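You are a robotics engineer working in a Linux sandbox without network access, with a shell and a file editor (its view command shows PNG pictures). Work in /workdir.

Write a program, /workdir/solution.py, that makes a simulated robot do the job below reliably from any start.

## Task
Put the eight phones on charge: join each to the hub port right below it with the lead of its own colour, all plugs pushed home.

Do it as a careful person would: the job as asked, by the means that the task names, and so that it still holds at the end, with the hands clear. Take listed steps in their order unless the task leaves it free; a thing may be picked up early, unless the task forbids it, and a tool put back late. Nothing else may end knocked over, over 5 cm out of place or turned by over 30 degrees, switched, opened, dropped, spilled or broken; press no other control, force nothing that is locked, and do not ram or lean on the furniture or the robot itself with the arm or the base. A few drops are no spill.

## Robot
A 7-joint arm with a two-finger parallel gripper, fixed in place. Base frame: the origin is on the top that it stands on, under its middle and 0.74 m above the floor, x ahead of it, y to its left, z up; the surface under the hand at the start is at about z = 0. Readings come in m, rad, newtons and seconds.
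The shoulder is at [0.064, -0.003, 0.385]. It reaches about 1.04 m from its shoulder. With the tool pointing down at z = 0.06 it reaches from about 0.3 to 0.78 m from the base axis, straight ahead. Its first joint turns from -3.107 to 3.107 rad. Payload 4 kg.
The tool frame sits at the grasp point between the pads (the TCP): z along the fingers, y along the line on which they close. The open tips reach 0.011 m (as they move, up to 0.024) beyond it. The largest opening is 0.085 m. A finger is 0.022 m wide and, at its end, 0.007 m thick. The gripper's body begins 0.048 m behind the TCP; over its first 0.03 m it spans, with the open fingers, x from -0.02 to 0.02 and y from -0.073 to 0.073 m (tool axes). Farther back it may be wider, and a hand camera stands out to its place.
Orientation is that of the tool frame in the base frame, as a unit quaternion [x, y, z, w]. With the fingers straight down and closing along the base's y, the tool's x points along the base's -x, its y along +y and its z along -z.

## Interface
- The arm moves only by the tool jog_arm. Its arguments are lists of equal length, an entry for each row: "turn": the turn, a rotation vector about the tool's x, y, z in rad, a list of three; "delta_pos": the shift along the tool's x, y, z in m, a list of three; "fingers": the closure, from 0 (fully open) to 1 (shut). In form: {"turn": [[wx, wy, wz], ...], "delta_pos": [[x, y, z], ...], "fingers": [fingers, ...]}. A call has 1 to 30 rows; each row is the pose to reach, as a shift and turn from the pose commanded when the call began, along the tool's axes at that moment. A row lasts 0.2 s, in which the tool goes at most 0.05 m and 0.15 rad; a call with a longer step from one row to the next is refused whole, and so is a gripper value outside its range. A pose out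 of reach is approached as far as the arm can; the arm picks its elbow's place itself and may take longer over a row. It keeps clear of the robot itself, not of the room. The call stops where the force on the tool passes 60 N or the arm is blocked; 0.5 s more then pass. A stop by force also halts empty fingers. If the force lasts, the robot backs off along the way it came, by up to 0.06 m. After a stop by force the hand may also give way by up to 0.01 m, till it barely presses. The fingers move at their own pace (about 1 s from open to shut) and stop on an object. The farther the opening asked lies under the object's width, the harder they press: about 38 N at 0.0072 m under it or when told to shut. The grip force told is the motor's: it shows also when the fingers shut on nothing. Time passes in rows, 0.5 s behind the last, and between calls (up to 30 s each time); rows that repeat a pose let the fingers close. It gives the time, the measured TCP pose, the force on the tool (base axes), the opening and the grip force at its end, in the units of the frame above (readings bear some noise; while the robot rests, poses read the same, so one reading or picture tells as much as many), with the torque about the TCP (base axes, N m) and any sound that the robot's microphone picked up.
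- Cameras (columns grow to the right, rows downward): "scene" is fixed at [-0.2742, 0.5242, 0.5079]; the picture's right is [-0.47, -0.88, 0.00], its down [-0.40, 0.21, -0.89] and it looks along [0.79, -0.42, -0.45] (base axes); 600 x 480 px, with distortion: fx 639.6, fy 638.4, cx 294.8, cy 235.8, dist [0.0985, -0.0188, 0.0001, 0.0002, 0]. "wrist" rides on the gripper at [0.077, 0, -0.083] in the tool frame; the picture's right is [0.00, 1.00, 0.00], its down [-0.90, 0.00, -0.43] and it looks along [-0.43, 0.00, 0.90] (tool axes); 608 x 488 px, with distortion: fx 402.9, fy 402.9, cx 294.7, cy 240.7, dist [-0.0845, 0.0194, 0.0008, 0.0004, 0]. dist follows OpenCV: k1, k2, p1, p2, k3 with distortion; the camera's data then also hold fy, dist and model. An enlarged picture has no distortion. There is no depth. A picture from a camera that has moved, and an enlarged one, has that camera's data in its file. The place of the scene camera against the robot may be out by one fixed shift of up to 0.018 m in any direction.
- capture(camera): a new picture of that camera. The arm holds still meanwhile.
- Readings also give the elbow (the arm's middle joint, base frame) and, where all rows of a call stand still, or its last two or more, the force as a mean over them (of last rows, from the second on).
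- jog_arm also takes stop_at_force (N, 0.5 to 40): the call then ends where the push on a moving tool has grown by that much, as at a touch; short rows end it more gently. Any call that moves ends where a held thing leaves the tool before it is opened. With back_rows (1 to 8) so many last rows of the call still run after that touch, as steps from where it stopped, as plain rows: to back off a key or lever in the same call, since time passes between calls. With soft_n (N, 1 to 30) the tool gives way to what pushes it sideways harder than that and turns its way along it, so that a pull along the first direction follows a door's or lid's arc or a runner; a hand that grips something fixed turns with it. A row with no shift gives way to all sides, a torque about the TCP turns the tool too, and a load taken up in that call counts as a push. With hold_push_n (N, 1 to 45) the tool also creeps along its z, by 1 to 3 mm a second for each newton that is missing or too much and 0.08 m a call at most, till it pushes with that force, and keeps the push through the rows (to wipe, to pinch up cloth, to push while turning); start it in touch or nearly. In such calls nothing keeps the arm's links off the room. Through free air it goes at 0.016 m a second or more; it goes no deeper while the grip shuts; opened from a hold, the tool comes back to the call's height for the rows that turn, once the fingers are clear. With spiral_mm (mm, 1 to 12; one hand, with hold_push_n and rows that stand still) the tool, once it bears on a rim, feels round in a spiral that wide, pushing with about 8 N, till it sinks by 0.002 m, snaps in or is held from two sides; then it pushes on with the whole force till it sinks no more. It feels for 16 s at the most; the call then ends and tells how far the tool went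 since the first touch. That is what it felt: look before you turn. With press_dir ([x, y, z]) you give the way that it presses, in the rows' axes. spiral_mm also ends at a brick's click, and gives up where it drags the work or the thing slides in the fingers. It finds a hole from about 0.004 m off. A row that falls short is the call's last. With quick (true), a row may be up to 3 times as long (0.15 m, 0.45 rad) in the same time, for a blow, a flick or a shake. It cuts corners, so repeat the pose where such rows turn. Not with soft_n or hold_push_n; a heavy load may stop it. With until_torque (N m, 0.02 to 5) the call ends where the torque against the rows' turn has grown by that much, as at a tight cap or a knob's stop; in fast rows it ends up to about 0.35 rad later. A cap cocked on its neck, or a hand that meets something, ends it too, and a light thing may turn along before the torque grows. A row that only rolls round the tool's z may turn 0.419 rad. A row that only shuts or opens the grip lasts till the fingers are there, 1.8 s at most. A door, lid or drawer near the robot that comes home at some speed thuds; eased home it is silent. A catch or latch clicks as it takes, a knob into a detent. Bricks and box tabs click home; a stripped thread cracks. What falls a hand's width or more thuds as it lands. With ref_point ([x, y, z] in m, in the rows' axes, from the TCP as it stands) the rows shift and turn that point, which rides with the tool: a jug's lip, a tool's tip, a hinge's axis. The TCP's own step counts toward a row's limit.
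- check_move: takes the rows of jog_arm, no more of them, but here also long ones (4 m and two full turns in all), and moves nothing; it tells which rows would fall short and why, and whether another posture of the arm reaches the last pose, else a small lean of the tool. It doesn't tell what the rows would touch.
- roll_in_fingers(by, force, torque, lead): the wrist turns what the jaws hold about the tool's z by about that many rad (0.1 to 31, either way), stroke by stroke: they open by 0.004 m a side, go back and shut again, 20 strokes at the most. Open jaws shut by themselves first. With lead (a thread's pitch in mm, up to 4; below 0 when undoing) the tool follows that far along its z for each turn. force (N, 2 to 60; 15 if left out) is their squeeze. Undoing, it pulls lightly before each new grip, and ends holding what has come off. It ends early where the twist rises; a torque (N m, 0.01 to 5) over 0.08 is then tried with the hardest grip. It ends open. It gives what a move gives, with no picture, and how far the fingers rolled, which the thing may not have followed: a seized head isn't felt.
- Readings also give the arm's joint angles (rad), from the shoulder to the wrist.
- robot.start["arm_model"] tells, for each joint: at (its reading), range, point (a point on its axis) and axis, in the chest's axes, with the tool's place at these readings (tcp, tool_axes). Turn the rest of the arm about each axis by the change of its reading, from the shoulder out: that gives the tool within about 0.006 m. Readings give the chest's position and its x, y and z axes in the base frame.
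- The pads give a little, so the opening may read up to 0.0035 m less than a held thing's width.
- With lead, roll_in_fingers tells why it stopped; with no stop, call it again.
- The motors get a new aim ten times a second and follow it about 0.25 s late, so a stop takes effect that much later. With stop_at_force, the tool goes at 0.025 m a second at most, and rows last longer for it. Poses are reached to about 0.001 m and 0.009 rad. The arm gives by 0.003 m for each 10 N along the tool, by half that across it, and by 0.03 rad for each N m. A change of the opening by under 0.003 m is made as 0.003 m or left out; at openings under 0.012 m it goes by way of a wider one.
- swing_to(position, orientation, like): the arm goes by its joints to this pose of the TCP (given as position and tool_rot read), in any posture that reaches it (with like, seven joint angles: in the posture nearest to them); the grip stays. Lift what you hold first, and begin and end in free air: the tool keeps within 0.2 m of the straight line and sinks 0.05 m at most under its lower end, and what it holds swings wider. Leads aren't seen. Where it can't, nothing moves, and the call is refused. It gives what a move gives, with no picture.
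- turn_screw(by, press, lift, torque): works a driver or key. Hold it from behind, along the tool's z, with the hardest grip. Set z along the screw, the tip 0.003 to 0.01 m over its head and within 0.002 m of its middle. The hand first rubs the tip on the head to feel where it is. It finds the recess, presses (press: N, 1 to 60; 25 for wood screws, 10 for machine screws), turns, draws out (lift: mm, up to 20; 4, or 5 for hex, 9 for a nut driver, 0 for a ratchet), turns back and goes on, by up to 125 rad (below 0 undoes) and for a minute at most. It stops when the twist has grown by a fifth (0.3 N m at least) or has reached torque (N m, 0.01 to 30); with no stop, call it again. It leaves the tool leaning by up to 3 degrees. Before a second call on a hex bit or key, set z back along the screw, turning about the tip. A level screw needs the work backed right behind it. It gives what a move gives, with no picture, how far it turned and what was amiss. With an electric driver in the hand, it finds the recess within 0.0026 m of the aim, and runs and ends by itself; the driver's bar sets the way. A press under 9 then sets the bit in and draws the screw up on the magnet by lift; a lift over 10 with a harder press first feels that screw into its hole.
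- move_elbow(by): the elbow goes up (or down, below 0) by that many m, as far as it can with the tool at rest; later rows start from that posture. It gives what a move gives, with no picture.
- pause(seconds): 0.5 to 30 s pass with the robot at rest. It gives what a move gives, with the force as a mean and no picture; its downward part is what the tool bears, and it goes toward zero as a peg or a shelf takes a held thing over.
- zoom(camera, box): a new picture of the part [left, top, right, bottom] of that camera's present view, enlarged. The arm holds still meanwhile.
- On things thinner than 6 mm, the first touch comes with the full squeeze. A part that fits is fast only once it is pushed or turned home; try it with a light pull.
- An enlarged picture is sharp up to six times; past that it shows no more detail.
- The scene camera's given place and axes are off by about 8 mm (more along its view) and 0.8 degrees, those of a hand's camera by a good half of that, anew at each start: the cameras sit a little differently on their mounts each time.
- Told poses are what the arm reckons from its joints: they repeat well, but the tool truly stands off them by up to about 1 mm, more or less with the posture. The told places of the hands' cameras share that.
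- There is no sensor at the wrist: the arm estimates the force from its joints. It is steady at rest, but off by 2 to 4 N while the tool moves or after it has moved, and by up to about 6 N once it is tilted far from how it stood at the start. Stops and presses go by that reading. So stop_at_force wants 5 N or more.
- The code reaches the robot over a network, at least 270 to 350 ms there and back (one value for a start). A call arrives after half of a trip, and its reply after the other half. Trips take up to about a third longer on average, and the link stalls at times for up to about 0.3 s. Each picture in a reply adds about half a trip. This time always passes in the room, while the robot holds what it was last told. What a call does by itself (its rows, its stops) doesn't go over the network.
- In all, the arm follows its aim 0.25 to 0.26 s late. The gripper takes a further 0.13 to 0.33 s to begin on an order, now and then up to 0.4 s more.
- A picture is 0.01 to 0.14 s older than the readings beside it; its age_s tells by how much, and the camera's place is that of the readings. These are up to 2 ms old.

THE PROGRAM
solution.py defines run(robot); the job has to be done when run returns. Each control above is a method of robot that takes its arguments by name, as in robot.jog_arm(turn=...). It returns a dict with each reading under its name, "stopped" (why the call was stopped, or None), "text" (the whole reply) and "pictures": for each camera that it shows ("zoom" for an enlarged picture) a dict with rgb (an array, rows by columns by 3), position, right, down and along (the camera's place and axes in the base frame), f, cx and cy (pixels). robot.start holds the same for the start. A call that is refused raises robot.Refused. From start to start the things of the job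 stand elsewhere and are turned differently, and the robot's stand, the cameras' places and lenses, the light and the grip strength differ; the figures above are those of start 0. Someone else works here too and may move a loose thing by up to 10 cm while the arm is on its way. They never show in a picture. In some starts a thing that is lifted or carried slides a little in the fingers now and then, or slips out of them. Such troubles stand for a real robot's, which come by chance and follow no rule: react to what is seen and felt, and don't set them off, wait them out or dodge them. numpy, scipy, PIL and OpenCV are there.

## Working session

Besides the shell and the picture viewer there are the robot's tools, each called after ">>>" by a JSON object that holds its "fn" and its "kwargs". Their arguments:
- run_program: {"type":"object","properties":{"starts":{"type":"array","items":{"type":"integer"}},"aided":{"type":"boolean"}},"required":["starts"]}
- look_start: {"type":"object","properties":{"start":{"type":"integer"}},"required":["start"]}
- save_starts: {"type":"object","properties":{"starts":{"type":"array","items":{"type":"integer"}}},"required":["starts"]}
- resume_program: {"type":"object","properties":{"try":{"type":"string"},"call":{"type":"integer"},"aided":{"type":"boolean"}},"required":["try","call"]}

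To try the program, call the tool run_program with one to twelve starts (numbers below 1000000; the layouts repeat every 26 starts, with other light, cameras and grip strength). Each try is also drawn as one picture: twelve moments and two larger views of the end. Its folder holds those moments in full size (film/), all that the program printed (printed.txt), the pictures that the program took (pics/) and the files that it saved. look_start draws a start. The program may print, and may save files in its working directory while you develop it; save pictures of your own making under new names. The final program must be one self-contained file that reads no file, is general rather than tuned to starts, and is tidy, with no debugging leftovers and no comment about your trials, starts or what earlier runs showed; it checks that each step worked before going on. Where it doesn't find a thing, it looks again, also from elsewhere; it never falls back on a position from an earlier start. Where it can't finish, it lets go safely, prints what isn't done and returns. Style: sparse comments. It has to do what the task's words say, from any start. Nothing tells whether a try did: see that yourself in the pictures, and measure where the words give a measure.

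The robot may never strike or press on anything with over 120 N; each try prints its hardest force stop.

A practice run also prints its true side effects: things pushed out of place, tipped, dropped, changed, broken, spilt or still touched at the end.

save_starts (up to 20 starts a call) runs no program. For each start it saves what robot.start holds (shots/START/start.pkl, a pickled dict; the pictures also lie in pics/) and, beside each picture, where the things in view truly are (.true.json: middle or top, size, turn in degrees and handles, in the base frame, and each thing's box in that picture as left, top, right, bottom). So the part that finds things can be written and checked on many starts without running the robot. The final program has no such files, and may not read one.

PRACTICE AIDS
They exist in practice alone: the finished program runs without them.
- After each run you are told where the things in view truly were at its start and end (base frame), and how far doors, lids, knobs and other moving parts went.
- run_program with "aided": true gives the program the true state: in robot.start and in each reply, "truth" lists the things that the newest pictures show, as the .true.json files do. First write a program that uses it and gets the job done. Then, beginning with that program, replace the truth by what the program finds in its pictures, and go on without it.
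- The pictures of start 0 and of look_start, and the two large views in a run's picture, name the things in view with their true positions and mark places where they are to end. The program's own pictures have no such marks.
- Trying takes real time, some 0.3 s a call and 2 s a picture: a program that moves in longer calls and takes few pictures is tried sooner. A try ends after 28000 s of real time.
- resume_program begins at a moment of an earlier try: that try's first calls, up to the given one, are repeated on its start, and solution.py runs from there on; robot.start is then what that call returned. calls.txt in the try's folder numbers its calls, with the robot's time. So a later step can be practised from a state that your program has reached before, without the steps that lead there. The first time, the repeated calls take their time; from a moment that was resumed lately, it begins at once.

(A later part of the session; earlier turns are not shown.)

```bash
cd /workdir && cat src/a_base.py src/b_bench.py
```

```text
"""Join eight phones to the hub ports below them, each with the lead of its colour.

The bench frame has its origin on the table under the first hub port: x runs along the
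hub, y into the ports, z up. The hand works with its camera behind the plug.
"""
from collections import Counter, namedtuple

import cv2
import numpy as np
from scipy import ndimage
from scipy.optimize import least_squares, linear_sum_assignment
from scipy.spatial.transform import Rotation

X, Y, Z = np.eye(3)

PORTS = 8
PITCH = 0.066
HUB_PORT = np.array([0.0, 0.0, 0.032])
PHONE_PORT = np.array([0.0, 0.054, 0.0788])
HUB_OPENING = (0.0133, 0.0057)
PHONE_OPENING = (0.0096, 0.0037)

OPENING = 0.0853
TIP_SHUT = 0.0238
TIP_OPEN = 0.011
FINGER_HALF = 0.011
FINGER_THICK = 0.0073
SHOULDER = np.array([0.06, 0.0, 0.385])
WRIST_TO_TCP = 0.3095
WRIST_REACH = (0.267, 0.725)
JOINT_STIFFNESS = np.array([820.0] * 4 + [440.0] * 3)


class Trouble(Exception):
    """The job cannot go on."""


class Setback(Exception):
    """A step has failed, and may be tried again."""


def turn_z(angle):
    return Rotation.from_rotvec(angle * Z).as_matrix()


def wrap(angle):
    return (angle + np.pi) % (2 * np.pi) - np.pi


def tool_axes(yaw=0.0, tilt=0.0):
    """The tool behind a plug that points along y turned by yaw, leaning back by tilt."""
    z = np.array([0.0, np.sin(tilt), -np.cos(tilt)])
    x = np.array([0.0, -np.cos(tilt), -np.sin(tilt)])
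    return turn_z(yaw) @ np.column_stack([x, np.cross(z, x), z])


class Frame:
    def __init__(self, origin=(0.0, 0.0, 0.0), yaw=0.0):
        self.origin, self.yaw = np.array(origin, float), float(yaw)
        self.axes = turn_z(yaw)

    def out(self, points):
        return np.asarray(points) @ self.axes.T + self.origin

    def into(self, points):
        return (np.asarray(points) - self.origin) @ self.axes


class View:
    """A wrist picture, with its camera placed in a given frame and its mount corrected."""

    def __init__(self, picture, frame, mount_error):
        self.picture = picture
        self.rgb = picture['rgb']
        told = np.column_stack([picture[k] for k in ('right', 'down', 'along')])
        self.origin = frame.into(picture['position'] + told @ mount_error[:3])
        self.axes = frame.axes.T @ told @ Rotation.from_rotvec(mount_error[3:]).as_matrix()
        self.focal = np.array([picture['f'], picture.get('fy', picture['f'])])
        self.centre = np.array([picture['cx'], picture['cy']])
        self.dist = np.array(picture.get('dist', np.zeros(5)), float)

    def project(self, points):
        p = (np.asarray(points) - self.origin) @ self.axes
        depth = np.maximum(p[..., 2], 1e-3)
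        x, y = np.clip(p[..., 0] / depth, -1.3, 1.3), np.clip(p[..., 1] / depth, -1.3, 1.3)
        k1, k2, p1, p2, k3 = self.dist
        r = x * x + y * y
        gain = 1 + r * (k1 + r * (k2 + r * k3))
        xy = np.stack([x * gain + 2 * p1 * x * y + p2 * (r + 2 * x * x),
                       y * gain + p1 * (r + 2 * y * y) + 2 * p2 * x * y], -1)
        return xy * self.focal + self.centre

    def sample(self, points, image=None):
        return read(self.rgb if image is None else image, self.project(points))

    def clear(self, points):
        """Which points fall in the picture and clear of the open fingers."""
        at = self.project(points)
        height, width = self.rgb.shape[:2]
        inside = (at > 3).all(-1) & (at[..., 0] < width - 4) & (at[..., 1] < height - 4)
        across, down = np.moveaxis((at - self.centre) / self.focal, -1, 0)
        tip_row, left, right = self.picture.get('fingers', (np.inf, 0, 0))
        return inside & ((down < tip_row) | ((across > left) & (across < right)))


def grid(origin, along_columns, along_rows, columns, rows):
    return (np.asarray(origin) + np.arange(columns)[None, :, None] * along_columns
            + np.arange(rows)[:, None, None] * along_rows)


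class Arm:
    """Moves in the working frame, and keeps track of the commanded pose."""

    def __init__(self, robot):
        self.robot = robot
        self.reading = robot.start
        self.frame = Frame()
        self.mount_error = np.zeros(6)
        self.calibrated = False
        self.closure = 0.0
        self.yaw = 0.0
        self.picture = None
        self.resync()

    @property
    def position(self):
        return self.frame.into(self.reading['position'])

    @property
    def axes(self):
        return self.frame.axes.T @ Rotation.from_quat(self.reading['tool_rot']).as_matrix()

    @property
    def tilt(self):
        return float(np.arcsin(self.axes[:, 2] @ turn_z(self.yaw) @ Y))

    @property
    def force(self):
        return np.array(self.reading['force']) @ self.frame.axes

    @property
    def width(self):
        return self.reading['gripper_width']

    def use_frame(self, frame):
        self.yaw += self.frame.yaw - frame.yaw
        self.frame = frame
        self.resync()

    def resync(self):
        self.aim, self.aim_axes, self.doubt = self.position, self.axes, 1.0

    def give(self, force):
        """How far beyond the tool the aim has to lie for the arm to exert that force."""
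        model, reading = self.robot.start['arm_model'], self.reading
        turn, shift, levers = np.eye(3), np.array(reading['chest position']), np.zeros((7, 3))
        for i, angle in enumerate(np.subtract(reading['joint angles'], model['at'])):
            point, axis = turn @ model['point'][i] + shift, turn @ model['axis'][i]
            levers[i] = np.cross(axis, reading['position'] - point) @ self.frame.axes
            step = Rotation.from_rotvec(angle * axis).as_matrix()
            turn, shift = step @ turn, step @ (shift - point) + point
        return (levers @ force / JOINT_STIFFNESS) @ levers

    def stretch(self, position, axes):
        """How far the wrist would be outside its range of reach; at most 0 within it."""
        wrist = self.frame.out(np.asarray(position) - axes[:, 2] * WRIST_TO_TCP)
        distance = np.linalg.norm(wrist - SHOULDER)
        return max(WRIST_REACH[0] - distance, distance - WRIST_REACH[1])

    def within_reach(self, position, axes):
        """The pose, leant about the fingertips toward or from the shoulder as far as the reach demands."""
        outward = (position - self.frame.into(SHOULDER)) * [1, 1, 0]
        pivot = np.cross(outward, Z) / np.linalg.norm(outward) * np.sign(np.linalg.norm(outward) - 0.5)
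        for angle in np.arange(0, 0.8, 0.004):
            leant = Rotation.from_rotvec(angle * pivot).as_matrix() @ axes
            shifted = position + 0.02 * (axes - leant)[:, 2]
            if self.stretch(shifted, leant) < 0:
                break
        return shifted, leant

    def wound(self, yaw, position):
        """The yaw, counted the way round that the last joint can turn."""
        outward = position - self.frame.into(SHOULDER)
        least = np.arctan2(outward[1], outward[0]) - np.pi / 2 - 0.4
        return least + (yaw - least) % (2 * np.pi)

    def travel(self, *poses, step=0.04, **options):
        """Go through (position, yaw, tilt) poses, where a stop is a setback."""
        path, last = [], np.r_[self.aim, self.yaw, self.tilt]
        for position, yaw, tilt in poses:
            goal = np.r_[position, yaw, tilt]
            count = max(np.linalg.norm((goal - last)[:3]) / step, np.linalg.norm((goal - last)[3:]) / 0.11)
            path += [(state[:3], tool_axes(*state[3:])) for state in np.linspace(last, goal, int(count) + 2)[1:]]
            last = goal
        if not self.follow(path, **options):
            raise Setback(self.reading['stopped'])

    def follow(self, poses, step=0.04, turn_step=0.12, hold=0, **options):
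        """Go through (position, axes) poses along straight lines; False if it was stopped."""
        rows = []
        position, axes = self.aim, self.aim_axes
        for pose in poses:
            goal, goal_axes = self.within_reach(*pose)
            shift = goal - position
            turn = Rotation.from_matrix(goal_axes @ axes.T).as_rotvec()
            count = int(max(1, np.ceil(np.linalg.norm(shift) / step),
                            np.ceil(np.linalg.norm(turn) / turn_step)))
            rows += [(position + shift * t, Rotation.from_rotvec(turn * t).as_matrix() @ axes)
                     for t in np.arange(1, count + 1) / count]
            position, axes = rows[-1]
        rows += rows[-1:] * hold
        while rows:
            count = 1
            while count < min(len(rows), 30) and np.trace(rows[count][1] @ self.aim_axes.T) > -0.5:
                count += 1
            if not self.jog(rows[:count], **options):
                return False
            rows = rows[count:]
        return True

    def jog(self, rows, loaded=False, **options):
        start, start_axes = self.aim, self.aim_axes
        self.reading = self.robot.jog_arm(
            turn=[Rotation.from_matrix(start_axes.T @ axes).as_rotvec().tolist() for _, axes in rows],
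            delta_pos=[((position - start) @ start_axes).tolist() for position, _ in rows],
            fingers=[self.closure] * len(rows), **options)
        self.aim, self.aim_axes = rows[-1]
        self.yaw += wrap(np.arctan2(-self.axes[1, 1], -self.axes[0, 1]) - self.yaw)
        if self.reading['stopped']:
            self.resync()
            return False
        if not loaded:
            self.doubt += 0.02 + (np.linalg.norm(self.aim - start) / 0.15) ** 2
            error = self.position - self.aim
            gain = 1.0 if np.linalg.norm(error) > 0.003 else self.doubt / (self.doubt + 1)
            self.doubt = max(self.doubt * (1 - gain), 0.1)
            self.aim = self.aim + gain * error
            lean = Rotation.from_matrix(self.axes @ self.aim_axes.T).as_rotvec()
            gain = 1.0 if np.linalg.norm(lean) > 0.03 else 0.3
            self.aim_axes = Rotation.from_rotvec(gain * lean).as_matrix() @ self.aim_axes
        return True

    def move(self, position, axes=None, **options):
        return self.follow([(position, self.aim_axes if axes is None else axes)], **options)

    def set_opening(self, width):
        self.closure = float(np.clip(1 - width / OPENING, 0, 1))

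    def swing(self, position, yaw, tilt):
        """Take up the posture with the elbow high and the last joint wound to the working side."""
        goal = self.frame.out(position)
        bearing = np.arctan2(goal[1], goal[0] - SHOULDER[0])
        try:
            self.reading = self.robot.swing_to(
                position=goal.tolist(),
                orientation=Rotation.from_matrix(self.frame.axes @ tool_axes(yaw, tilt)).as_quat().tolist(),
                like=[bearing, 0.5, 0.0, 1.5, 0.0, 1.1, max(yaw + self.frame.yaw - bearing - np.pi / 2, -2.9)])
        except self.robot.Refused:
            note('EV no swing')
            return self.travel((position, yaw, tilt))
        self.yaw = yaw
        self.resync()

    def view(self, picture):
        return View(picture, self.frame, self.mount_error)

    def look(self):
        picture = self.picture = dict(self.robot.capture(camera='wrist')['pictures']['wrist'])
        picture['tool'] = (self.frame.out(self.position), self.frame.axes @ self.axes)
        view = self.view(picture)
        tip = TIP_OPEN + (TIP_SHUT - TIP_OPEN) * np.sqrt(max(1 - self.width / OPENING, 0))
        margin = 0.002 if self.calibrated else 0.012
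        corners = np.array([[FINGER_HALF, 0, tip + margin],
                            [-FINGER_HALF, margin - self.width / 2, tip],
                            [-FINGER_HALF, self.width / 2 - margin, tip]])
        at = (view.project(self.position + corners @ self.axes.T) - view.centre) / view.focal
        picture['fingers'] = (at[0, 1], at[1, 0], at[2, 0])
        return view

    def outlook(self):
        """The last plain picture's camera, moved to where it now is."""
        origin, axes = self.picture['tool']
        view, turn = View(self.picture, Frame(), self.mount_error), self.axes @ axes.T
        view.origin, view.axes = self.position + turn @ (view.origin - origin), turn @ view.axes
        return view

    def zoom(self, point):
        """An enlarged picture of what lies around a point."""
        view = self.outlook()
        size = np.array(view.rgb.shape[1::-1])
        half = size * min(0.026 / np.linalg.norm(point - view.origin), 0.4)
        middle = np.clip(view.project(point), half, size - half)
        box = np.round(np.r_[middle - half, middle + half]).astype(int).tolist()
        return self.view(self.robot.zoom(camera='wrist', box=box)['pictures']['zoom'])


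# Finding the rack, and calibrating the camera on its ports and on the fingers

def rack_pattern(points):
    """Brightness of the rack and hub from above (1 or -1; 0 where it is not known)."""
    x, y = points[..., 0], points[..., 1]
    along = np.abs(x - PITCH * (PORTS - 1) / 2) - PITCH * PORTS / 2
    off_phone = np.abs((x + PITCH / 2) % PITCH - PITCH / 2)
    pattern = np.where((along < 0.025) & (y > -0.035) & (y < 0.21), 1.0, 0.0)
    pattern[(along < 0.004) & (y > -0.022) & (y < 0.19)] = 0
    pattern[(along < 0) & (y > -0.004) & (y < 0.04)] = -1
    pattern[(along < 0) & (y > 0.068) & (y < 0.186)] = 1
    pattern[(along < 0) & (y > 0.081) & (y < 0.175) & (off_phone < 0.025)] = -1
    return pattern


def find_rack(view):
    """Match the rack's pattern in a picture from above. Returns a score and a frame."""
    res, half = 0.005, 64
    ahead = view.axes[:, 2] * (view.origin[2] - 0.085) / -view.axes[2, 2]
    corner = np.append((view.origin + ahead)[:2] - 130 * res, 0.085)
    points = grid(corner, res * X, res * Y, 260, 260)
    value = cv2.GaussianBlur(view.rgb, (0, 0), 1.2).max(2)
    seen = view.clear(points).astype(np.float32)
    image = np.sqrt(view.sample(points, value)) * seen
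    middle = np.array([PITCH * (PORTS - 1) / 2, 0.09, 0.0])
    offsets = grid([-half * res, -half * res, 0], res * X, res * Y, 2 * half + 1, 2 * half + 1)

    def total(a, b):
        return cv2.filter2D(a, -1, b, borderType=cv2.BORDER_CONSTANT)

    def match(yaw):
        pattern = rack_pattern(offsets @ turn_z(yaw) + middle).astype(np.float32)
        known = np.abs(pattern)
        count = total(seen, known) + 1
        mean_image, mean_pattern = total(image, known) / count, total(seen, pattern) / count
        spread = (total(image ** 2, known) / count - mean_image ** 2) * (1 - mean_pattern ** 2)
        score = (total(image, pattern) / count - mean_image * mean_pattern)
        score = score / np.sqrt(np.maximum(spread, 0.5)) * np.minimum(count / known.sum() / 0.8, 1)
        row, column = np.unravel_index(score.argmax(), score.shape)
        return float(score.max()), yaw, points[row, column] * [1, 1, 0]

    best = max((match(yaw) for yaw in np.radians(np.arange(-180, 180, 4))), key=lambda m: m[0])
    score, yaw, centre = max((match(best[1] + d) for d in np.radians(np.arange(-3, 4))),
                             key=lambda m: m[0])
    return score, Frame(centre - turn_z(yaw) @ middle, yaw)


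def find_port(view, centre, opening, radius):
    """The dark opening of a port near its expected centre, as a point of that face; or None."""
    res = 0.00025
    half = np.round(np.array(opening) / 2 / res).astype(int)
    rim = (6, 4) if opening == HUB_OPENING else (3, 3)
    template = np.ones(2 * (half + rim)[::-1] + 1, np.float32)
    template[rim[1]:-rim[1], rim[0]:-rim[0]] = 0
    reach = half + rim + int(radius / res)
    points = grid(centre - res * (reach[0] * X + reach[1] * Z), res * X, res * Z, *(2 * reach + 1))
    sight = centre - view.origin
    if sight[1] < 0.35 * np.linalg.norm(sight) or not view.clear(points[::reach[1], ::reach[0]]).all():
        return None
    patch = view.sample(points).mean(2)
    score = cv2.matchTemplate(patch, cv2.GaussianBlur(template, (0, 0), 1.5), cv2.TM_CCOEFF_NORMED)
    row, column = np.unravel_index(score.argmax(), score.shape)
    if score.max() < 0.65 or not (0 < row < score.shape[0] - 1 and 0 < column < score.shape[1] - 1):
        return None
    shift = [peak(score[row], column), peak(score[:, column], row)] - (np.array(score.shape) - 1) / 2
    return centre + res * (shift[0] * X + shift[1] * Z)


def peak(values, index):
    before, at, after = values[index - 1:index + 2]
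    return index + np.clip(0.5 * (before - after) / min(before - 2 * at + after, -1e-9), -0.5, 0.5)


def finger_edges():
    """Points on the open fingers' outline in the tool frame, with edge and outward directions."""
    inner, outer, side, tip = 0.0419, 0.05, 0.0096, 0.0096
    edges = (([side, inner + 0.002, tip], Y, 0.004, Z),
             ([side, outer, tip - 0.008], Z, 0.006, Y),
             ([0.007 - side, inner, tip], X, 0.011, -Y),
             ([-side, inner, tip - 0.028], Z, 0.022, -Y))
    return np.array([np.array([start + t * along, along, outward]) * [1, mirror, 1]
                     for mirror in (-1, 1) for start, along, length, outward in edges
                     for t in np.linspace(0, length, 6)]).transpose(1, 0, 2)


def outline(view, points, along, outward):
    """Where points on edges fall in the picture, and the edges' outward unit normals there."""
    at, on, out = (view.project(points + 1e-4 * d) for d in (0, along, outward))
    normal = (on - at) @ np.array([[0.0, 1.0], [-1.0, 0.0]])
    normal *= np.sign(((out - at) * normal).sum(1))[:, None] / np.linalg.norm(normal, axis=1)[:, None]
    return at, normal


def read(image, pixels):
    flat = pixels.reshape(-1, pixels.shape[-2], 2).astype(np.float32)
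    values = cv2.remap(image, flat, None, cv2.INTER_LINEAR, borderMode=cv2.BORDER_REPLICATE)
    return values.reshape(pixels.shape[:-1] + image.shape[2:]).astype(np.float32)


def find_fingers(pictures):
    """Pixels and normals of the fingers' outline, from pictures with various backgrounds."""
    image = np.max([p['rgb'].max(2) for p in pictures], 0).astype(np.float32)
    level = np.log(cv2.GaussianBlur(image, (0, 0), 1.5) + 20)
    slopes = np.pad(np.gradient(level)[::-1], ((0, 0), (120, 120), (120, 120)))
    origin, axes = pictures[0]['tool']
    points, along, outward = finger_edges() @ axes.T

    def match(ahead):
        view = View(pictures[0], Frame(), np.array([0, 0, ahead, 0, 0, 0]))
        at, normal = outline(view, origin + points, along, outward)
        score = sum(np.clip(np.tensordot(n, slopes[:, v:v + 161, u:u + 161], 1), -0.1, 0.1)
                    for (u, v), n in zip(np.round(at).astype(int) + 40, normal))
        row, column = np.unravel_index(score.argmax(), score.shape)
        return score.max(), at + [column - 80, row - 80], normal

    _, at, normal = max(map(match, np.arange(-0.018, 0.0181, 0.001)), key=lambda m: m[0])
    steps = np.arange(-5, 5.1, 0.25)
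    profile = read(image, at[:, None] + steps[:, None] * normal[:, None])
    slope = ndimage.gaussian_filter1d(profile, 3, order=1, mode='nearest')
    offset = [steps[0] + 0.25 * peak(s, 1 + s[1:-1].argmax()) for s in slope]
    return at + np.array(offset)[:, None] * normal, normal


def port_places(frame_shift):
    row = np.arange(PORTS)[:, None] * PITCH * X
    return np.vstack([HUB_PORT + row, PHONE_PORT + row + frame_shift])


def calibrate(pictures, frame):
    """Fit the camera's mount and the bench frame. Returns both, and the phones' ports."""
    points = finger_edges()[0]
    fingers, normal = find_fingers(pictures)

    def finger_misfit(state):
        misfit = []
        for picture in pictures:
            origin, axes = picture['tool']
            at = View(picture, Frame(), state[:6]).project(origin + points @ axes.T)
            misfit.append(((at - fingers) * normal).sum(1))
        return np.mean(misfit, 0)

    def misfit(state, sightings):
        bench = Frame(state[6:9], state[9])
        places = port_places(state[10:13])
        ports = [(View(pictures[i], bench, state[:6]).project(places[list(seen)])
                  - np.array(list(seen.values()))).ravel() for i, seen in sightings.items()]
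        return np.concatenate(ports + [finger_misfit(state), (state - prior) / spread])

    prior = np.r_[np.zeros(6), frame.origin, frame.yaw, np.zeros(3)]
    spread = np.array([0.02] * 3 + [0.02] * 3 + [0.05, 0.05, 0.001, 0.2] + [0.003] * 3)
    shift = least_squares(lambda s: finger_misfit(np.r_[s, 0, 0, 0]), np.zeros(3), x_scale=0.01).x
    state = np.r_[shift, prior[3:]]
    for radius, count in ((0.014, PORTS), (0.004, 2 * PORTS), (0.002, 2 * PORTS)):
        places = port_places(state[10:13])
        sightings = {}
        for i, picture in enumerate(pictures):
            view = View(picture, Frame(state[6:9], state[9]), state[:6])
            for k in range(count):
                port = find_port(view, places[k], HUB_OPENING if k < PORTS else PHONE_OPENING, radius)
                if port is not None:
                    sightings.setdefault(i, {})[k] = view.project(port)
        if not sightings:
            return None
        state = least_squares(misfit, state, args=(sightings,), loss='cauchy', f_scale=0.7,
                              x_scale=spread).x
    bench = Frame(state[6:9], state[9])
    places = port_places(state[10:13])
    sideways = [[] for _ in places]
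    for i, seen in sightings.items():
        view = View(pictures[i], bench, state[:6])
        for k, pixel in seen.items():
            at = view.project(places[k])
            if np.linalg.norm(pixel - at) < (1.5 if k < PORTS else 4):
                step = view.project(places[k] + 0.001 * X) - at
                sideways[k].append(0.001 * (pixel - at) @ step / (step @ step))
    note('calib', state, [len(s) for s in sideways], np.array([np.median(s or [0]) for s in sideways]) * 1000, np.abs(finger_misfit(state)).mean(), np.median(np.abs(misfit(state, sightings))))
    if not all(sideways[:PORTS]):
        return None
    places[PORTS:, 0] += [np.median(s) if len(s) > 1 else 0.0 for s in sideways[PORTS:]]
    return state[:6], bench, places[PORTS:]


def phone_colours(views, ports):
    """The colour of each phone's case beside its port."""
    colours = []
    for port in ports:
        points = port + np.outer([-20, -16, -12, -9, 9, 12, 16, 20], 0.001 * X)
        near = sorted(views, key=lambda view: np.linalg.norm(view.origin - port))
        colours.append(np.median([view.sample(points) for view in near if view.clear(points).all()][:3], (0, 1)))
    return colours


def viewing_pose(arm, position, yaw, tilt):
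    """The nearest pose within reach, found by drawing the wrist toward or from the shoulder."""
    position, axes = np.array(position, float), tool_axes(yaw, tilt)
    for _ in range(40):
        if arm.stretch(position, axes) < -0.005:
            break
        away = (position - axes[:, 2] * WRIST_TO_TCP - arm.frame.into(SHOULDER)) * [1, 1, 0]
        distance = np.linalg.norm(away)
        position += away / distance * (0.008 if distance < 0.4 else -0.008)
    return position, axes


def survey(arm):
    """Find the bench and calibrate; leaves the arm in the bench frame."""
    for bearing in (0.35, -0.45, 1.0, -1.1, 0.0):
        arm.use_frame(Frame())
        arm.set_opening(OPENING)
        arm.swing(turn_z(bearing) @ [0.48, 0.0, 0.42], bearing - 0.35, 0.0)
        score, frame = find_rack(arm.look())
        note('rack', score, frame.origin, frame.yaw)
        if score < 0.45 or frame.into(SHOULDER)[1] > 0.05:
            continue
        arm.use_frame(frame)
        arm.move(*viewing_pose(arm, [0.23, 0.02, 0.42], 0.0, -0.15))
        score, better = find_rack(arm.look())
        note('rack', score, better.origin, better.yaw)
        if score < 0.55:
            continue
        arm.use_frame(Frame(frame.out(better.origin), frame.yaw + better.yaw))
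        pictures = []
        for x, y, z, yaw, tilt in ((0.04, -0.04, 0.16, 0.0, 0.3), (0.07, 0.02, 0.15, 0.0, 0.35),
                                   (0.18, -0.03, 0.14, 0.45, 0.3), (0.2, 0.02, 0.15, 0.0, 0.4),
                                   (0.3, -0.03, 0.14, -0.45, 0.3), (0.33, 0.02, 0.15, 0.0, 0.45),
                                   (0.44, 0.01, 0.15, 0.0, 0.5), (0.42, -0.07, 0.12, 0.0, 0.45),
                                   (0.25, -0.2, 0.22, 0.0, 0.1), (0.15, -0.25, 0.25, 0.0, -0.1)):
            arm.move(*viewing_pose(arm, [x, y, z], yaw, tilt))
            pictures.append(arm.look().picture)
        result = calibrate(pictures, arm.frame)
        if result:
            arm.mount_error, bench, phone_ports = result
            arm.calibrated = True
            arm.use_frame(bench)
            return phone_ports, phone_colours([arm.view(p) for p in pictures], phone_ports)
        arm.move(arm.aim * [1, 1, 0] + 0.35 * Z)
    raise Trouble('the rack and its hub were not found')
```

```bash
cd /workdir && cat src/c_leads.py src/dev.py build.py; cat lg.py; cat lx.sh
```

```text
# Finding plugs and cables

Kind = namedtuple('Kind', 'name width height nose nose_width nose_height opening')
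WIDE = Kind('wide', 0.016, 0.008, 0.0085, 0.012, 0.0045, HUB_OPENING)
SMALL = Kind('small', 0.012, 0.007, 0.006, 0.0082, 0.003, PHONE_OPENING)
CORD = Kind('cable', 0.004, 0.004, 0.0, 0.0, 0.0, None)
Plug = namedtuple('Plug', 'kind centre yaw pitch colour score', defaults=(0.0, 0.0, None, 0.0))
Lead = namedtuple('Lead', 'plugs cable points radii shown support')
BODY = 0.0215
CABLE = 0.216
CABLE_STEP = 0.004


def heading(yaw):
    return np.stack([-np.sin(yaw), np.cos(yaw), np.zeros_like(yaw)], -1)


def tail(plug):
    return plug.centre - (BODY / 2 + 0.006) * heading(plug.yaw)


def mouth(plug):
    return plug.centre + BODY / 2 * heading(plug.yaw)


def best_of(plugs):
    return max(plugs.values(), key=lambda plug: plug.score)


def shade_distance(image, colour, darkest, lightest):
    """Distance of each pixel from the colour, seen in any light between two factors."""
    factor = np.clip((image * colour).sum(-1) / ((colour * colour).sum(-1) + 1), darkest, lightest)
    return np.linalg.norm(image - factor[..., None] * colour, axis=-1)


class Palette:
    """The phones' colours, each in every strength of light and sheen."""

    def __init__(self, colours):
        colours = self.colours = np.array(colours) * [0.96, 1.0, 1.08]
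        light = colours[colours.min(1).argmax()]
        self.table = np.zeros((PORTS, 64, 64, 64), np.float32)
        gain, sheen = np.mgrid[0.8:3.0:150j, 0:1:40j].reshape(2, -1, 1)
        for k, colour in enumerate(colours):
            shades = np.minimum(gain * colour + sheen * np.minimum(0.3 * gain, 0.6) * light, 255)
            shades = shades[shades.min(1) < 256 * (colour.min() / light.min()) ** 0.25]
            elsewhere = np.ones((64, 64, 64), bool)
            elsewhere[tuple((shades // 4).astype(int).T)] = False
            self.table[k] = 4 * ndimage.distance_transform_edt(elsewhere)

    def gap(self, image, k=slice(None)):
        red, green, blue = np.moveaxis(np.asarray(image).astype(int) // 4, -1, 0)
        return self.table[k, red, green, blue]

    def top_gaps(self, colour):
        """The gaps for a plug's top, which gets more light than the phones' sides."""
        return self.gap(colour) + 0.5 * np.maximum(1.2 * np.linalg.norm(self.colours, axis=1) - np.linalg.norm(colour), 0)

    def likeness(self, image, k, ground):
        """Near 1 where a pixel has the k-th colour rather than that of the ground."""
        unmixed = np.clip(image + 0.3 * (image - ground), 0, 255)
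        gap = np.minimum(self.gap(image, k), self.gap(unmixed, k) + 2) + 4
        contrast = shade_distance(image, ground, 0.55, 1.1)
        return contrast ** 3 / (contrast ** 3 + (1.5 * gap) ** 3 + 20 ** 3) / (1 + (gap / 30) ** 4)


def plug_templates(kind, yaws, lean, offsets):
    """Weights for the top's own colour and for that colour in shade, at each yaw.

    The offsets lie in the plane of the plug's top; lean is how far its foot appears shifted.
    """
    cos, sin = np.cos(yaws, dtype=np.float32)[:, None], np.sin(yaws, dtype=np.float32)[:, None]
    u, v = (cos * offsets[0] + sin * offsets[1]), (cos * offsets[1] - sin * offsets[0])
    du, dv = (cos * float(lean[0]) + sin * float(lean[1])) / 2, (cos * float(lean[1]) - sin * float(lean[0])) / 2
    half, end = kind.width / 2, BODY / 2
    off_top = np.maximum(np.abs(u) - half, np.abs(v) - end)
    across, along = np.abs(u - du), v - dv
    off_body = np.maximum(across - half - np.abs(du), np.abs(along) - end - np.abs(dv))
    off_nose = np.maximum(across - kind.nose_width / 2, np.abs(along - end - kind.nose / 2) - kind.nose / 2)
    off_tail = np.maximum(across - 0.002, np.abs(along + end + 0.007) - 0.007)

    def within(distance):
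        return np.clip(0.5 - distance / 0.001, 0, 1)

    def share(weight):
        return weight / (weight.sum(1, keepdims=True) + 1e-6)

    nose = within(off_nose + 0.0005) * within(0.0005 - off_top)
    tail = within(off_tail + 0.0005) * within(-off_body)
    around = (within(np.minimum(off_body - 0.003, off_tail - 0.005)) * within(-off_body)
              * within(0.001 - off_nose) * within(0.0015 - off_tail))
    beyond = within(np.maximum(across - 0.003, np.abs(along - end - kind.nose - 0.003) - 0.002))
    return (0.45 * share(within(off_top)) - 0.2 * share(nose),
            0.35 * share(within(off_body)) + 0.2 * share(tail) - 0.8 * share(around) - 0.1 * share(beyond))


def fit_plugs(view, palette, seed, floor=0.0):
    """The best fit of each kind of plug to the patch of even colour at the seed."""
    res, half, reach = 0.001, 28, 7
    yaws = np.arange(-np.pi, np.pi, np.pi / 24)
    size, top = 2 * (half + reach) + 1, np.array([seed[0], seed[1], floor + 0.0075])
    patch = view.sample(grid(top - (half + reach) * res * (X + Y), res * X, res * Y, size, size))
    core = slice(half + reach - 2, half + reach + 3)
    colour = np.median(patch[core, core], (0, 1))
    ground = np.median(patch[::2, ::2], (0, 1))
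    gaps = palette.top_gaps(colour)
    if gaps.min() > 25:
        return {}
    shaded = palette.likeness(patch, gaps.argmin(), ground)
    own = shaded / (1 + (shade_distance(patch, colour, 0.88, 1.12) / (12 + 0.06 * colour.max())) ** 4)
    if shaded[core, core].mean() < 0.35:
        return {}
    windows = [np.lib.stride_tricks.sliding_window_view(layer, (2 * half + 1,) * 2)
               .reshape((2 * reach + 1) ** 2, -1).astype(np.float32) for layer in (own, shaded)]
    offsets = (np.indices((2 * half + 1,) * 2).reshape(2, -1)[::-1] - half).astype(np.float32) * res
    sight = top - view.origin
    fits = {}
    for kind in (WIDE, SMALL):
        weights = plug_templates(kind, yaws, sight * kind.height / sight[2], offsets)
        score = (windows[0] @ weights[0].T + windows[1] @ weights[1].T) / shaded[core, core].mean()
        place, turn = np.unravel_index(score.argmax(), score.shape)
        shift = (np.array(divmod(place, 2 * reach + 1)) - reach)[::-1] * res
        centre = np.append(top[:2] + shift, floor + kind.height / 2)
        plug = fit_outline(view, Plug(kind, centre, float(yaws[turn]), colour=colour))
        fits[kind] = plug._replace(score=(plug.score + float(score.max())) / 2)
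    return fits


def plug_edges(kind, eye):
    """Points on a plug's outline as seen from the eye, and their outward directions; plug axes."""
    half, end, top = kind.width / 2 - 0.0003, BODY / 2, kind.height / 2
    nose, tip, thin = kind.nose_width / 2, end + kind.nose, kind.height / 4
    edges = [([1.5e-3 - half, end, top if eye[1] < end else thin], X, kind.width - 0.003, Y, 6),
             ([1.5e-3 - nose, tip, thin if eye[1] < tip else -thin], X, kind.nose_width - 0.003, Y, 4)]
    for side in (-1, 1):
        level = 1 if side * eye[0] < half else -1
        edges += [([side * half, 0.002 - end, level * top], Y, BODY - 0.004, side * X, 8),
                  ([side * nose, end + 0.003, level * thin], Y, kind.nose - 0.0045, side * X, 3),
                  ([side * 0.0038, 0.0008 - end, top if eye[1] > -end else -top], side * X, half - 0.005, -Y, 2),
                  ([side * 0.002, -end - 0.009, 0], Y, 0.004, side * X, 2)]
    return np.array([[start + t * along, outward] for start, along, length, outward, count in edges
                     for t in np.linspace(0, length, count)]).transpose(1, 0, 2)


def edge_profiles(view, points, outward, steps):
    """How sharply the colour changes along each outward line, against the sharpest change nearby."""
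    lines = view.sample(points[:, None] + steps[:, None] * outward[:, None])
    slope = np.linalg.norm(ndimage.gaussian_filter1d(lines, 2, axis=1, order=1, mode='nearest'), axis=2)
    return slope / (ndimage.maximum_filter1d(slope, 17, axis=1) + 1.5)


def fit_outline(view, plug):
    """Move a plug in its own plane until its outline lies on the picture's edges."""
    steps = np.linspace(-0.006, 0.006, 49)
    for reach, swing in ((0.003, 0.15), (0.001, 0.04)):
        axes = turn_z(plug.yaw)
        points, outward = plug_edges(plug.kind, (view.origin - plug.centre) @ axes)
        profiles = edge_profiles(view, plug.centre + points @ axes.T, outward @ axes.T, steps)
        moves = np.mgrid[-1:1:13j, -1:1:13j, -1:1:11j].reshape(3, -1).T * [reach, reach, swing]
        shifts = moves @ [outward[:, 0], outward[:, 1], np.cross(points, outward)[:, 2]]
        where = np.stack(np.broadcast_arrays((shifts - steps[0]) / 0.00025, np.arange(len(points))), -1)
        score = read(profiles, where).mean(1)
        move = moves[score.argmax()]
        plug = plug._replace(centre=plug.centre + axes[:, :2] @ move[:2], yaw=float(wrap(plug.yaw + move[2])))
    return plug._replace(score=float(score.max()))


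class TableMap:
    """The table from above, pieced together from the views with least glare and slant."""

    RES = 0.001

    def __init__(self, views, palette, low=(-0.16, -0.5), high=(0.64, 0.0)):
        self.views, self.palette, self.low = views, palette, np.array(low)
        self.shape = columns, rows = np.round((np.array(high) - low) / self.RES).astype(int)
        coarse = grid([*(self.low + 1.5 * self.RES), 0.003], 4 * self.RES * X, 4 * self.RES * Y,
                      columns // 4, rows // 4)
        size = (4 * (columns // 4), 4 * (rows // 4))
        self.rgb = np.zeros((size[1], size[0], 3), np.float32)
        self.ground = self.rgb.copy()
        self.source = np.full(size[::-1], -1)
        least = np.full(size[::-1], 50.0)
        for i, view in enumerate(views):
            rgb = read(view.rgb, cv2.resize(view.project(coarse), size))
            small = cv2.resize(rgb, coarse.shape[1::-1], interpolation=cv2.INTER_AREA)
            ground = cv2.medianBlur(small.astype(np.uint8), 15).astype(np.float32)
            clear = view.clear(coarse).astype(np.uint8)
            sight = coarse - view.origin
            slant = np.linalg.norm(sight, axis=-1) ** 2 / view.origin[2]
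            glare = np.log(cv2.GaussianBlur(small.min(2), (0, 0), 4, sigmaY=2.5) + 20)
            border = np.maximum(1 - cv2.distanceTransform(clear, cv2.DIST_L2, 3) / 7, 0)
            cost = cv2.resize(np.log(slant) + 3 * glare + 2 * border + 100 * (1.0 - clear), size)
            better = cost < least
            least[better], self.source[better] = cost[better], i
            self.rgb[better], self.ground[better] = rgb[better], cv2.resize(ground, size)[better]
        self.seen = self.source >= 0
        red = self.ground[..., 0]
        self.wood = (red > self.ground.max(2) - 3) & (red > 0.45 * np.median(red[self.seen]))
        self.off_wood = ndimage.distance_transform_edt(~self.wood).astype(np.float32) * self.RES

    def pixels(self, points):
        return (np.asarray(points)[..., :2] - self.low) / self.RES

    def candidates(self):
        mean = cv2.blur(self.rgb, (8, 8))
        spread = np.sqrt(np.maximum(cv2.blur(self.rgb ** 2, (8, 8)) - mean ** 2, 0).sum(2))
        contrast = shade_distance(mean, self.ground, 0.7, 1.15)
        strength = cv2.GaussianBlur(contrast / (spread + 6), (0, 0), 1.5) * self.seen
        seeds = np.argwhere((strength == cv2.dilate(strength, np.ones((11, 11)))) & (strength > 0.9)
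                            & (contrast > 15))
        fits = [fit_plugs(self.views[self.source[row, column]], self.palette,
                          self.low + self.RES * np.array([column, row]))
                for row, column in sorted(seeds, key=lambda seed: -strength[tuple(seed)])[:120]]
        found = []
        for fit in sorted(filter(None, fits), key=lambda fit: -best_of(fit).score):
            if all(np.linalg.norm(best_of(fit).centre - best_of(other).centre) > 0.011 for other in found):
                found.append(fit)
        return found

    def leads(self, colours):
        """The plugs and the cable of each of these colours, as far as they show."""
        fits = self.candidates()
        slots = [(k, kind) for k in range(PORTS) for kind in (WIDE, SMALL)]
        merit = np.zeros((len(slots), len(fits) + len(slots)))
        bare = np.float32(self.off_wood < 0.015)
        for j, fit in enumerate(fits):
            gaps = self.palette.top_gaps(fit[WIDE].colour)
            least = 0.72 - 0.2 * read(bare, self.pixels([fit[WIDE].centre]))[0]
            merit[:, j] = [fit[kind].score - least - 0.005 * gaps[k] - 0.015 * (gaps[k] - gaps.min())
                           for k, kind in slots]
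        chosen = {slots[i]: fits[j][slots[i][1]]
                  for i, j in zip(*linear_sum_assignment(merit, maximize=True)) if merit[i, j] > 0}
        leads = {}
        for k in colours:
            likeness = cv2.GaussianBlur(self.palette.likeness(self.rgb, k, self.ground), (0, 0), 1.0)
            likeness *= 0.25 + 0.75 * bare
            plugs = [plug for (j, _), plug in chosen.items() if j == k]
            traces = [self.trace(likeness, plugs)] if plugs else []
            if not traces or len(traces[0].plugs) < 2:
                merits = merit[2 * k:2 * k + 2, :len(fits)].max(0)
                ends = [best_of(fits[j]) for j in np.argsort(-merits)[:4] if merits[j] > -0.3]
                traces += [self.trace(likeness, [end._replace(yaw=wrap(end.yaw + turn))])
                           for end in ends for turn in (0, np.pi)]
            lead = max(traces, key=lambda trace: trace.support, default=None)
            if lead and (len(lead.plugs) == 2 or lead.support > 0.2):
                leads[k] = lead
        return leads

    def overlap(self, plug):
        """How far a finger beside the plug would come down among the other things on the table."""
        fingers = plug.centre + np.outer([-1, 1], (plug.kind.width / 2 + 0.011) * heading(plug.yaw + np.pi / 2))
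        return read(self.off_wood, self.pixels(np.minimum(fingers, [np.inf, -0.04, 0]))).max()

    def trace(self, likeness, plugs):
        """Follow the cable from the better plug; a doubtful plug that it does not reach is dropped."""
        ridges = cv2.morphologyEx(likeness, cv2.MORPH_TOPHAT, np.ones((9, 9)))
        ridges[[0, -1]] = ridges[:, [0, -1]] = 0
        first, *others = sorted(plugs, key=lambda plug: -plug.score)
        turns = np.linspace(-0.42, 0.42, 13)
        paths = (tail(first) + np.outer(np.linspace(-0.002, 0.002, 5), heading(first.yaw + np.pi / 2)))[:, None]
        yaw, gain = np.full(5, first.yaw + np.pi), np.zeros(5)

        def overshoot(points, left):
            return sum(np.clip(np.linalg.norm(points - tail(other), axis=-1) - left, 0, 0.03) for other in others)

        for left in np.arange(CABLE - CABLE_STEP, -1e-6, -CABLE_STEP):
            yaws = yaw[:, None] + turns
            ahead = paths[:, -1:] + CABLE_STEP * heading(yaws)
            gains = (gain[:, None] + read(ridges, self.pixels(ahead)) - 2.5 * turns ** 2).ravel()
            ahead = ahead.reshape(-1, 3)
            order = np.argsort(120 * overshoot(ahead, left) - gains)[:2500]
            cells = np.round(ahead[order] / 0.002) @ [1e6, 1e3, 0] + np.round(yaws.ravel()[order] / 0.2)
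            keep = order[np.sort(np.unique(cells, return_index=True)[1])[:500]]
            paths = np.concatenate([paths[keep // len(turns)], ahead[keep, None]], 1)
            yaw, gain = yaws.ravel()[keep], gains[keep]
        cable = paths[np.argmax(gain - 400 * overshoot(paths[:, -1], 0))]
        plugs = [first] + [plug for plug in others if plug.score > 0.66 or overshoot(cable[-1], 0) < 0.02]
        cable = cable if first.kind is WIDE else cable[::-1]
        bodies = [plug.centre + np.outer(np.arange(-3, 5) * 0.004, heading(plug.yaw)) for plug in plugs]
        points = np.vstack([cable] + bodies)
        radii = np.repeat([0.002] + [plug.kind.width / 2 for plug in plugs], [len(cable)] + [8] * len(plugs))
        shown = read(likeness, self.pixels(points))
        shown /= np.median(shown[:len(cable)]) + 0.05
        shown[len(cable):].reshape(-1, 8)[:, -2:] = 1
        support = np.sqrt(read(ridges, self.pixels(cable))).mean() ** 2
        return Lead({plug.kind: plug for plug in plugs}, cable, points[:, :2], radii, np.minimum(shown, 1), support)


def find_plug(view, palette, k, kind, near, radius):
    """The plug of the k-th colour and of that kind on the table near a place, or None."""
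    found = []
    for fit in TableMap([view], palette, near[:2] - radius - 0.04, near[:2] + radius + 0.04).candidates():
        plug, gaps = fit[kind], palette.top_gaps(fit[kind].colour)
        distance = np.linalg.norm((plug.centre - near)[:2])
        if distance < radius and plug.centre[1] < -0.012 and gaps[k] < gaps.min() + 6 and plug.score > 0.56:
            found.append(plug._replace(score=2 * plug.score - best_of(fit).score - distance / 2))
    return max(found, key=lambda plug: plug.score, default=None)


def find_shift(view, palette, k, cable):
    """How far a traced cable now lies from its trace, or None if it is no longer about there."""
    points = cable[view.clear(cable)] * [1, 1, 0] + 0.002 * Z
    if len(points) < 10:
        return None
    shifts = grid([-0.006, -0.006, 0], 0.001 * X, 0.001 * Y, 13, 13).reshape(-1, 3)
    colours = view.sample(points + shifts[:, None])
    score = palette.likeness(colours, k, np.median(colours, (0, 1))).mean(1)
    note('shift', score.max(), np.median(score))
    return shifts[score.argmax()] if score.max() > np.median(score) + 0.15 else None


# Measuring a plug in enlarged pictures

def plug_axes(plug):
    return Rotation.from_euler('ZX', [plug.yaw, -plug.pitch]).as_matrix()


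def silhouette(kind, eye):
    """Points on a plug's silhouette, their outward directions, and which are not on the metal nose."""
    edges = [([0, -BODY / 2 - back, 0], Y, side * X, 0.0024, True)
             for side in (-1, 1) for back in (0.004, 0.0055, 0.007)]
    for middle, size, radius, painted in (
            (np.zeros(3), [kind.width, BODY, kind.height], 0.0012, True),
            ((BODY + kind.nose) / 2 * Y, [kind.nose_width, kind.nose, kind.nose_height], 0.0, False)):
        half = np.array(size) / 2
        for signs in np.array(list(np.ndindex(3, 3, 3))) - 1:
            if np.abs(signs).sum() == 2 and (signs * (eye - middle) > half).sum() == 1:
                along = 1.0 - np.abs(signs)
                reach = half @ along - 0.001
                edges += [(middle + signs * (half - radius) + t * along, along, signs, radius, painted)
                          for t in np.linspace(-reach, reach, int(reach / 0.0009) + 1)]
    points, along, side, radius, painted = map(np.array, zip(*edges))
    outward = np.cross(along, eye - points)
    outward *= np.sign((outward * side).sum(1))[:, None] / np.linalg.norm(outward, axis=1)[:, None]
    behind_boot = (np.abs(points[:, 1] + BODY / 2) < 0.002) & (np.abs(points[:, 0]) < 0.004)
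    behind_body = np.abs(points[:, 1] - BODY / 2 - 0.0012) < 0.0015
    shown = ~(behind_boot | behind_body)
    return (points + radius[:, None] * outward)[shown], outward[shown], painted[shown]


class Closeup:
    """An enlarged view, for matching the silhouette of a plug of the k-th colour."""

    def __init__(self, view, palette, k):
        rgb = cv2.GaussianBlur(view.rgb.astype(np.float32), (0, 0), 1.2)
        likeness = palette.likeness(rgb, k, np.median(rgb[::8, ::8], (0, 1)))
        self.view, self.layers = view, np.dstack([np.sqrt(rgb), likeness]).astype(np.float32)

    def match(self, kind, centres, axes, blur, with_nose=True):
        """A score for each of many poses that lie close together."""
        view = self.view
        points, outward, painted = silhouette(kind, (view.origin - centres[0]) @ axes[0])
        at = view.project(centres[:, None] + points @ axes.transpose(0, 2, 1))
        step = view.project(centres[0] + (points + blur * outward) @ axes[0].T) - at[0]
        change = read(self.layers, at - step) - read(self.layers, at + step)
        edge = np.linalg.norm(change[..., :3], axis=2)
        return (edge / (edge + 0.8) + 0.5 * painted * change[..., 3])[:, painted | with_nose].mean(1)


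def fit_pose(closeups, plug):
    """Fit the place and attitude of a plug that rests on the table, by ever narrower sampling."""
    random, kind = np.random.default_rng(0), plug.kind
    feet = np.array([[0, -BODY / 2, -kind.height / 2], [0, BODY / 2, -kind.height / 2],
                     [0, BODY / 2 + kind.nose, -kind.nose_height / 2]])
    centre, attitude = plug.centre + 0.0005 * Z, plug_axes(plug._replace(pitch=0.08))
    spread = np.diag([0.0015, 0.003, 0.0012, 0.13, 0.06, 0.08])
    for blur in (0.0015, 0.0012, 0.001, 0.0007, 0.0005, 0.0004, 0.0003, 0.0003):
        moves = np.vstack([np.zeros(6), random.standard_normal((round(blur * 1.5e6), 6)) @ spread])
        centres = centre + moves[:, :3] @ attitude.T
        axes = attitude @ Rotation.from_rotvec(moves[:, 3:]).as_matrix()
        score = np.mean([closeup.match(kind, centres, axes, blur) for closeup in closeups], 0)
        lowest = centres[:, 2] + (axes[:, 2] @ feet.T).min(1)
        best = moves[np.argsort(score - 40 * np.minimum(np.abs(lowest), 0.002))[-len(moves) // 16:]]
        move, spread = best.mean(0), 1.15 * np.linalg.cholesky(np.cov(best.T)).T
        centre, attitude = centre + attitude @ move[:3], attitude @ Rotation.from_rotvec(move[3:]).as_matrix()
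    yaw, lift, _ = Rotation.from_matrix(attitude).as_euler('ZXY')
    centre[2] = max(centre[2] - 0.001, -(feet @ attitude[2]).min())
    return plug._replace(centre=centre, yaw=float(yaw), pitch=-float(lift), score=float(score.max()))


def standoff(closeup, seated):
    """How far a plug stands out from its seat in a port, or None if the port is empty."""
    shifts = np.mgrid[-0.002:0.002:17j, 0.002:-0.009:45j, 0:0:1j].reshape(3, -1).T
    score = closeup.match(seated.kind, seated.centre + shifts, np.eye(3)[None], 0.0004, with_nose=False)
    gaping = find_port(closeup.view, mouth(seated), seated.kind.opening, 0.003) is not None
    note('standoff', seated.kind.name, round(float(score.max()), 2), round(float(np.median(score)), 2), shifts[score.argmax()] * 1000, gaping)
    return None if gaping or score.max() < (0.62 if seated.kind is WIDE else 0.53) else -shifts[score.argmax(), 1]


import pickle, time, traceback
np.set_printoptions(precision=4, suppress=True, linewidth=200)
_LOG = []
def note(*a):
    if not _LOG: _LOG.append(open('log.txt', 'w'))
    print('[%d|%d]' % (Spy.calls, Spy.pics), *[('%.4f' % x if isinstance(x, (float, np.floating)) else x) for x in a], file=_LOG[0], flush=True)
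class Spy:
    calls = 0; pics = 0; truth = None
    def __init__(s, robot): s._r = robot; s.start = robot.start; s.Refused = robot.Refused
    def __getattr__(s, name):
        def call(**kw):
            o = getattr(s._r, name)(**kw); Spy.calls += 1
            if o.get('truth'): Spy.truth = o['truth']
            if o.get('stopped') or 'heard' in o['text']: note('  !', name, o.get('stopped'), [l for l in o['text'].split('\n') if 'heard' in l])
            return o
        return call
def keep(arm, view, tag=''):
    Spy.pics += 1
    p = dict(view.picture); p['png'] = cv2.imencode('.jpg', p.pop('rgb')[:, :, ::-1], [cv2.IMWRITE_JPEG_QUALITY, 97, cv2.IMWRITE_JPEG_SAMPLING_FACTOR, cv2.IMWRITE_JPEG_SAMPLING_FACTOR_444])[1]
    p.update(frame=(arm.frame.origin, arm.frame.yaw), mount=arm.mount_error, truth=Spy.truth, width=arm.width)
    pickle.dump(p, open('p%03d.pkl' % Spy.pics, 'wb')); return view
_look = Arm.look
Arm.look = lambda s, *a, **k: keep(s, _look(s, *a, **k))
_zoom = Arm.zoom
Arm.zoom = lambda s, *a, **k: keep(s, _zoom(s, *a, **k))
NAMES = 'red yellow blue white green purple orange black'.split()
def check(arm, k, plug, look=False):
    """error of a plug estimate against the truth, plug axes, mm"""
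    if look and Spy.truth: arm.look()
    if plug is None or not Spy.truth or plug.kind is CORD: return ''
    ts = [t for t in Spy.truth if t['name'].startswith(plug.kind.name) and (k is None or NAMES[k] in t['name'])]
    if not ts: return 'no truth'
    t = min(ts, key=lambda t: np.linalg.norm(arm.frame.into(t['centre']) - plug.centre))
    yaw = wrap(np.radians(t['yaw']) - arm.frame.yaw)
    if np.linalg.norm(arm.frame.into(t['centre']) - plug.centre) > 0.04: return 'no truth'
    e = (arm.frame.into(t['centre']) - plug.centre) @ turn_z(plug.yaw) - (0.00025 * Y if plug.kind is WIDE else -0.001 * Y)
    return 'TRUE%s dyaw %.0f tilt %s' % (np.round(e * 1000, 1), np.degrees(wrap(yaw - plug.yaw)), t['tilt'])
def picture(tm, leads, k=1.0):
    im = np.clip(tm.rgb, 0, 255).astype(np.uint8)[:, :, ::-1].copy()
    px = lambda p: np.round((tm.pixels(p) + .5) * k).astype(np.int32)
    for l in leads.values():
        for q, v in zip(px(l.cable), l.shown): cv2.circle(im, tuple(q), 1, (255, 255, 0) if v > .4 else (255, 0, 255), -1)
        for p in l.plugs.values():
            R = turn_z(p.yaw); w = p.kind.width / 2
            cv2.polylines(im, [px(p.centre + np.array([[-w, -.011, 0], [w, -.011, 0], [w, .011, 0], [0, .02, 0], [-w, .011, 0]]) @ R.T)], True, (255, 0, 255) if p.kind is WIDE else (255, 255, 0), 1)
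    im = im[::-1].copy()
    for j, l in leads.items():
        for p in l.plugs.values():
            q = px(p.centre); cv2.putText(im, '%s%.0f' % ('RYBWGPOK'[j], p.score * 100), (q[0] - 14, im.shape[0] - q[1] - int(22 * k)), 0, .4, (0, 0, 0), 1)
    cv2.imwrite('map%03d.jpg' % Spy.pics, im); return 'map%03d' % Spy.pics
import sys,glob,re,ast
# usage: build.py dev [mainfile] | final
parts=sorted(glob.glob('src/[a-z]_*.py'))
if sys.argv[1]=='dev':
    s=''.join(open(f).read() for f in parts)+open('src/dev.py').read()
    if len(sys.argv)>2: s+='\n\n'+open(sys.argv[2]).read()
    s+='''

_run = run
def run(robot):
    try: _run(Spy(robot))
    except BaseException as e:
        note(traceback.format_exc()); print('CRASH', repr(e)[:200])
'''
else:
    s=''.join(open(f).read() for f in parts)
    lines=s.split('\n'); drop=set()
    for n in ast.walk(ast.parse(s)):
        if isinstance(n,ast.Expr) and isinstance(n.value,ast.Call) and getattr(n.value.func,'id','')=='note':
            drop|=set(range(n.lineno-1,n.end_lineno))
    s='\n'.join(l for i,l in enumerate(lines) if i not in drop)
    assert 'note(' not in s
compile(s,'solution.py','exec')
open('solution.py','w').write(s); print(len(s.split('\n')),'lines')
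import sys,glob,re
# brief digest of runs: lg.py [runprefix]
pre=sys.argv[1] if len(sys.argv)>1 else sorted(glob.glob('runs/*'))[-1].split('/')[1][:3]
for d in sorted(glob.glob('runs/%s_*'%pre),key=lambda d:int(d.split('start')[1])):
    L=open(d+'/log.txt').read().split('\n'); out=[]
    for l in L:
        m=re.match(r'\[(\d+)\|(\d+)\] +(.*)',l)
        if not m:
            if l and not l.startswith(' '): out.append('\n   '+l[:150])
            continue
        c,p,t=m.groups()
        if t.startswith('=== port'): out.append(' |%s:'%t.split()[2])
        elif t.startswith('park'): out.append(' '+t.split()[2][0]+t.split()[1])
        elif t.startswith('!'):
            if "['heard: snap']" in t and 'None' in t: out.append('*')
            elif 'changed by as much' in t: out.append('~')
            else: out.append(' {%s|%s %s}'%(c,p,'slip' if 'left the tool' in t else re.sub(r'jog_arm|stopped in row|None|heard: ','',t)[1:70].strip()))
        elif t.startswith('SETBACK') and 'the held thing' not in t: out.append(' <%s|%s %s>'%(c,p,t[10:40]))
        elif t.startswith('before TRUE'):
            v=[float(x) for x in re.findall(r'-?\d+\.?\d*',t)]
            if abs(v[0])>1.5 or abs(v[1])>1.6 or abs(v[2])>1.4 or abs(v[4]-90)>2: out.append(' (%s x%.1f y%.1f z%.1f t%d)'%(p,v[0],v[1],v[2],v[4]))
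        elif t.startswith('push 5 '): out.append('.')
        elif t.startswith('EV'): out.append(' [%s|%s %s]'%(c,p,t[3:80]))
    print(d[5:], re.findall(r'\[(\d+\|\d+)\]',' '.join(L))[-1], ''.join(out))
#!/bin/bash
# lx.sh run from to
awk -F'[[|]' -v a=$2 -v b=$3 '$2+0>=a && $2+0<=b' runs/$1/log.txt | grep -v "shift\|before *$\|before no\|side True" | sed 's/np.float64//g; s/\([0-9]\.[0-9]\)000/\1/g; s/  */ /g' | cut -c1-${4:-150} | awk '$2=="push"{printf "%s/%s ", $4,$5; p=1; next} {if(p)print ""; p=0; print}'
```

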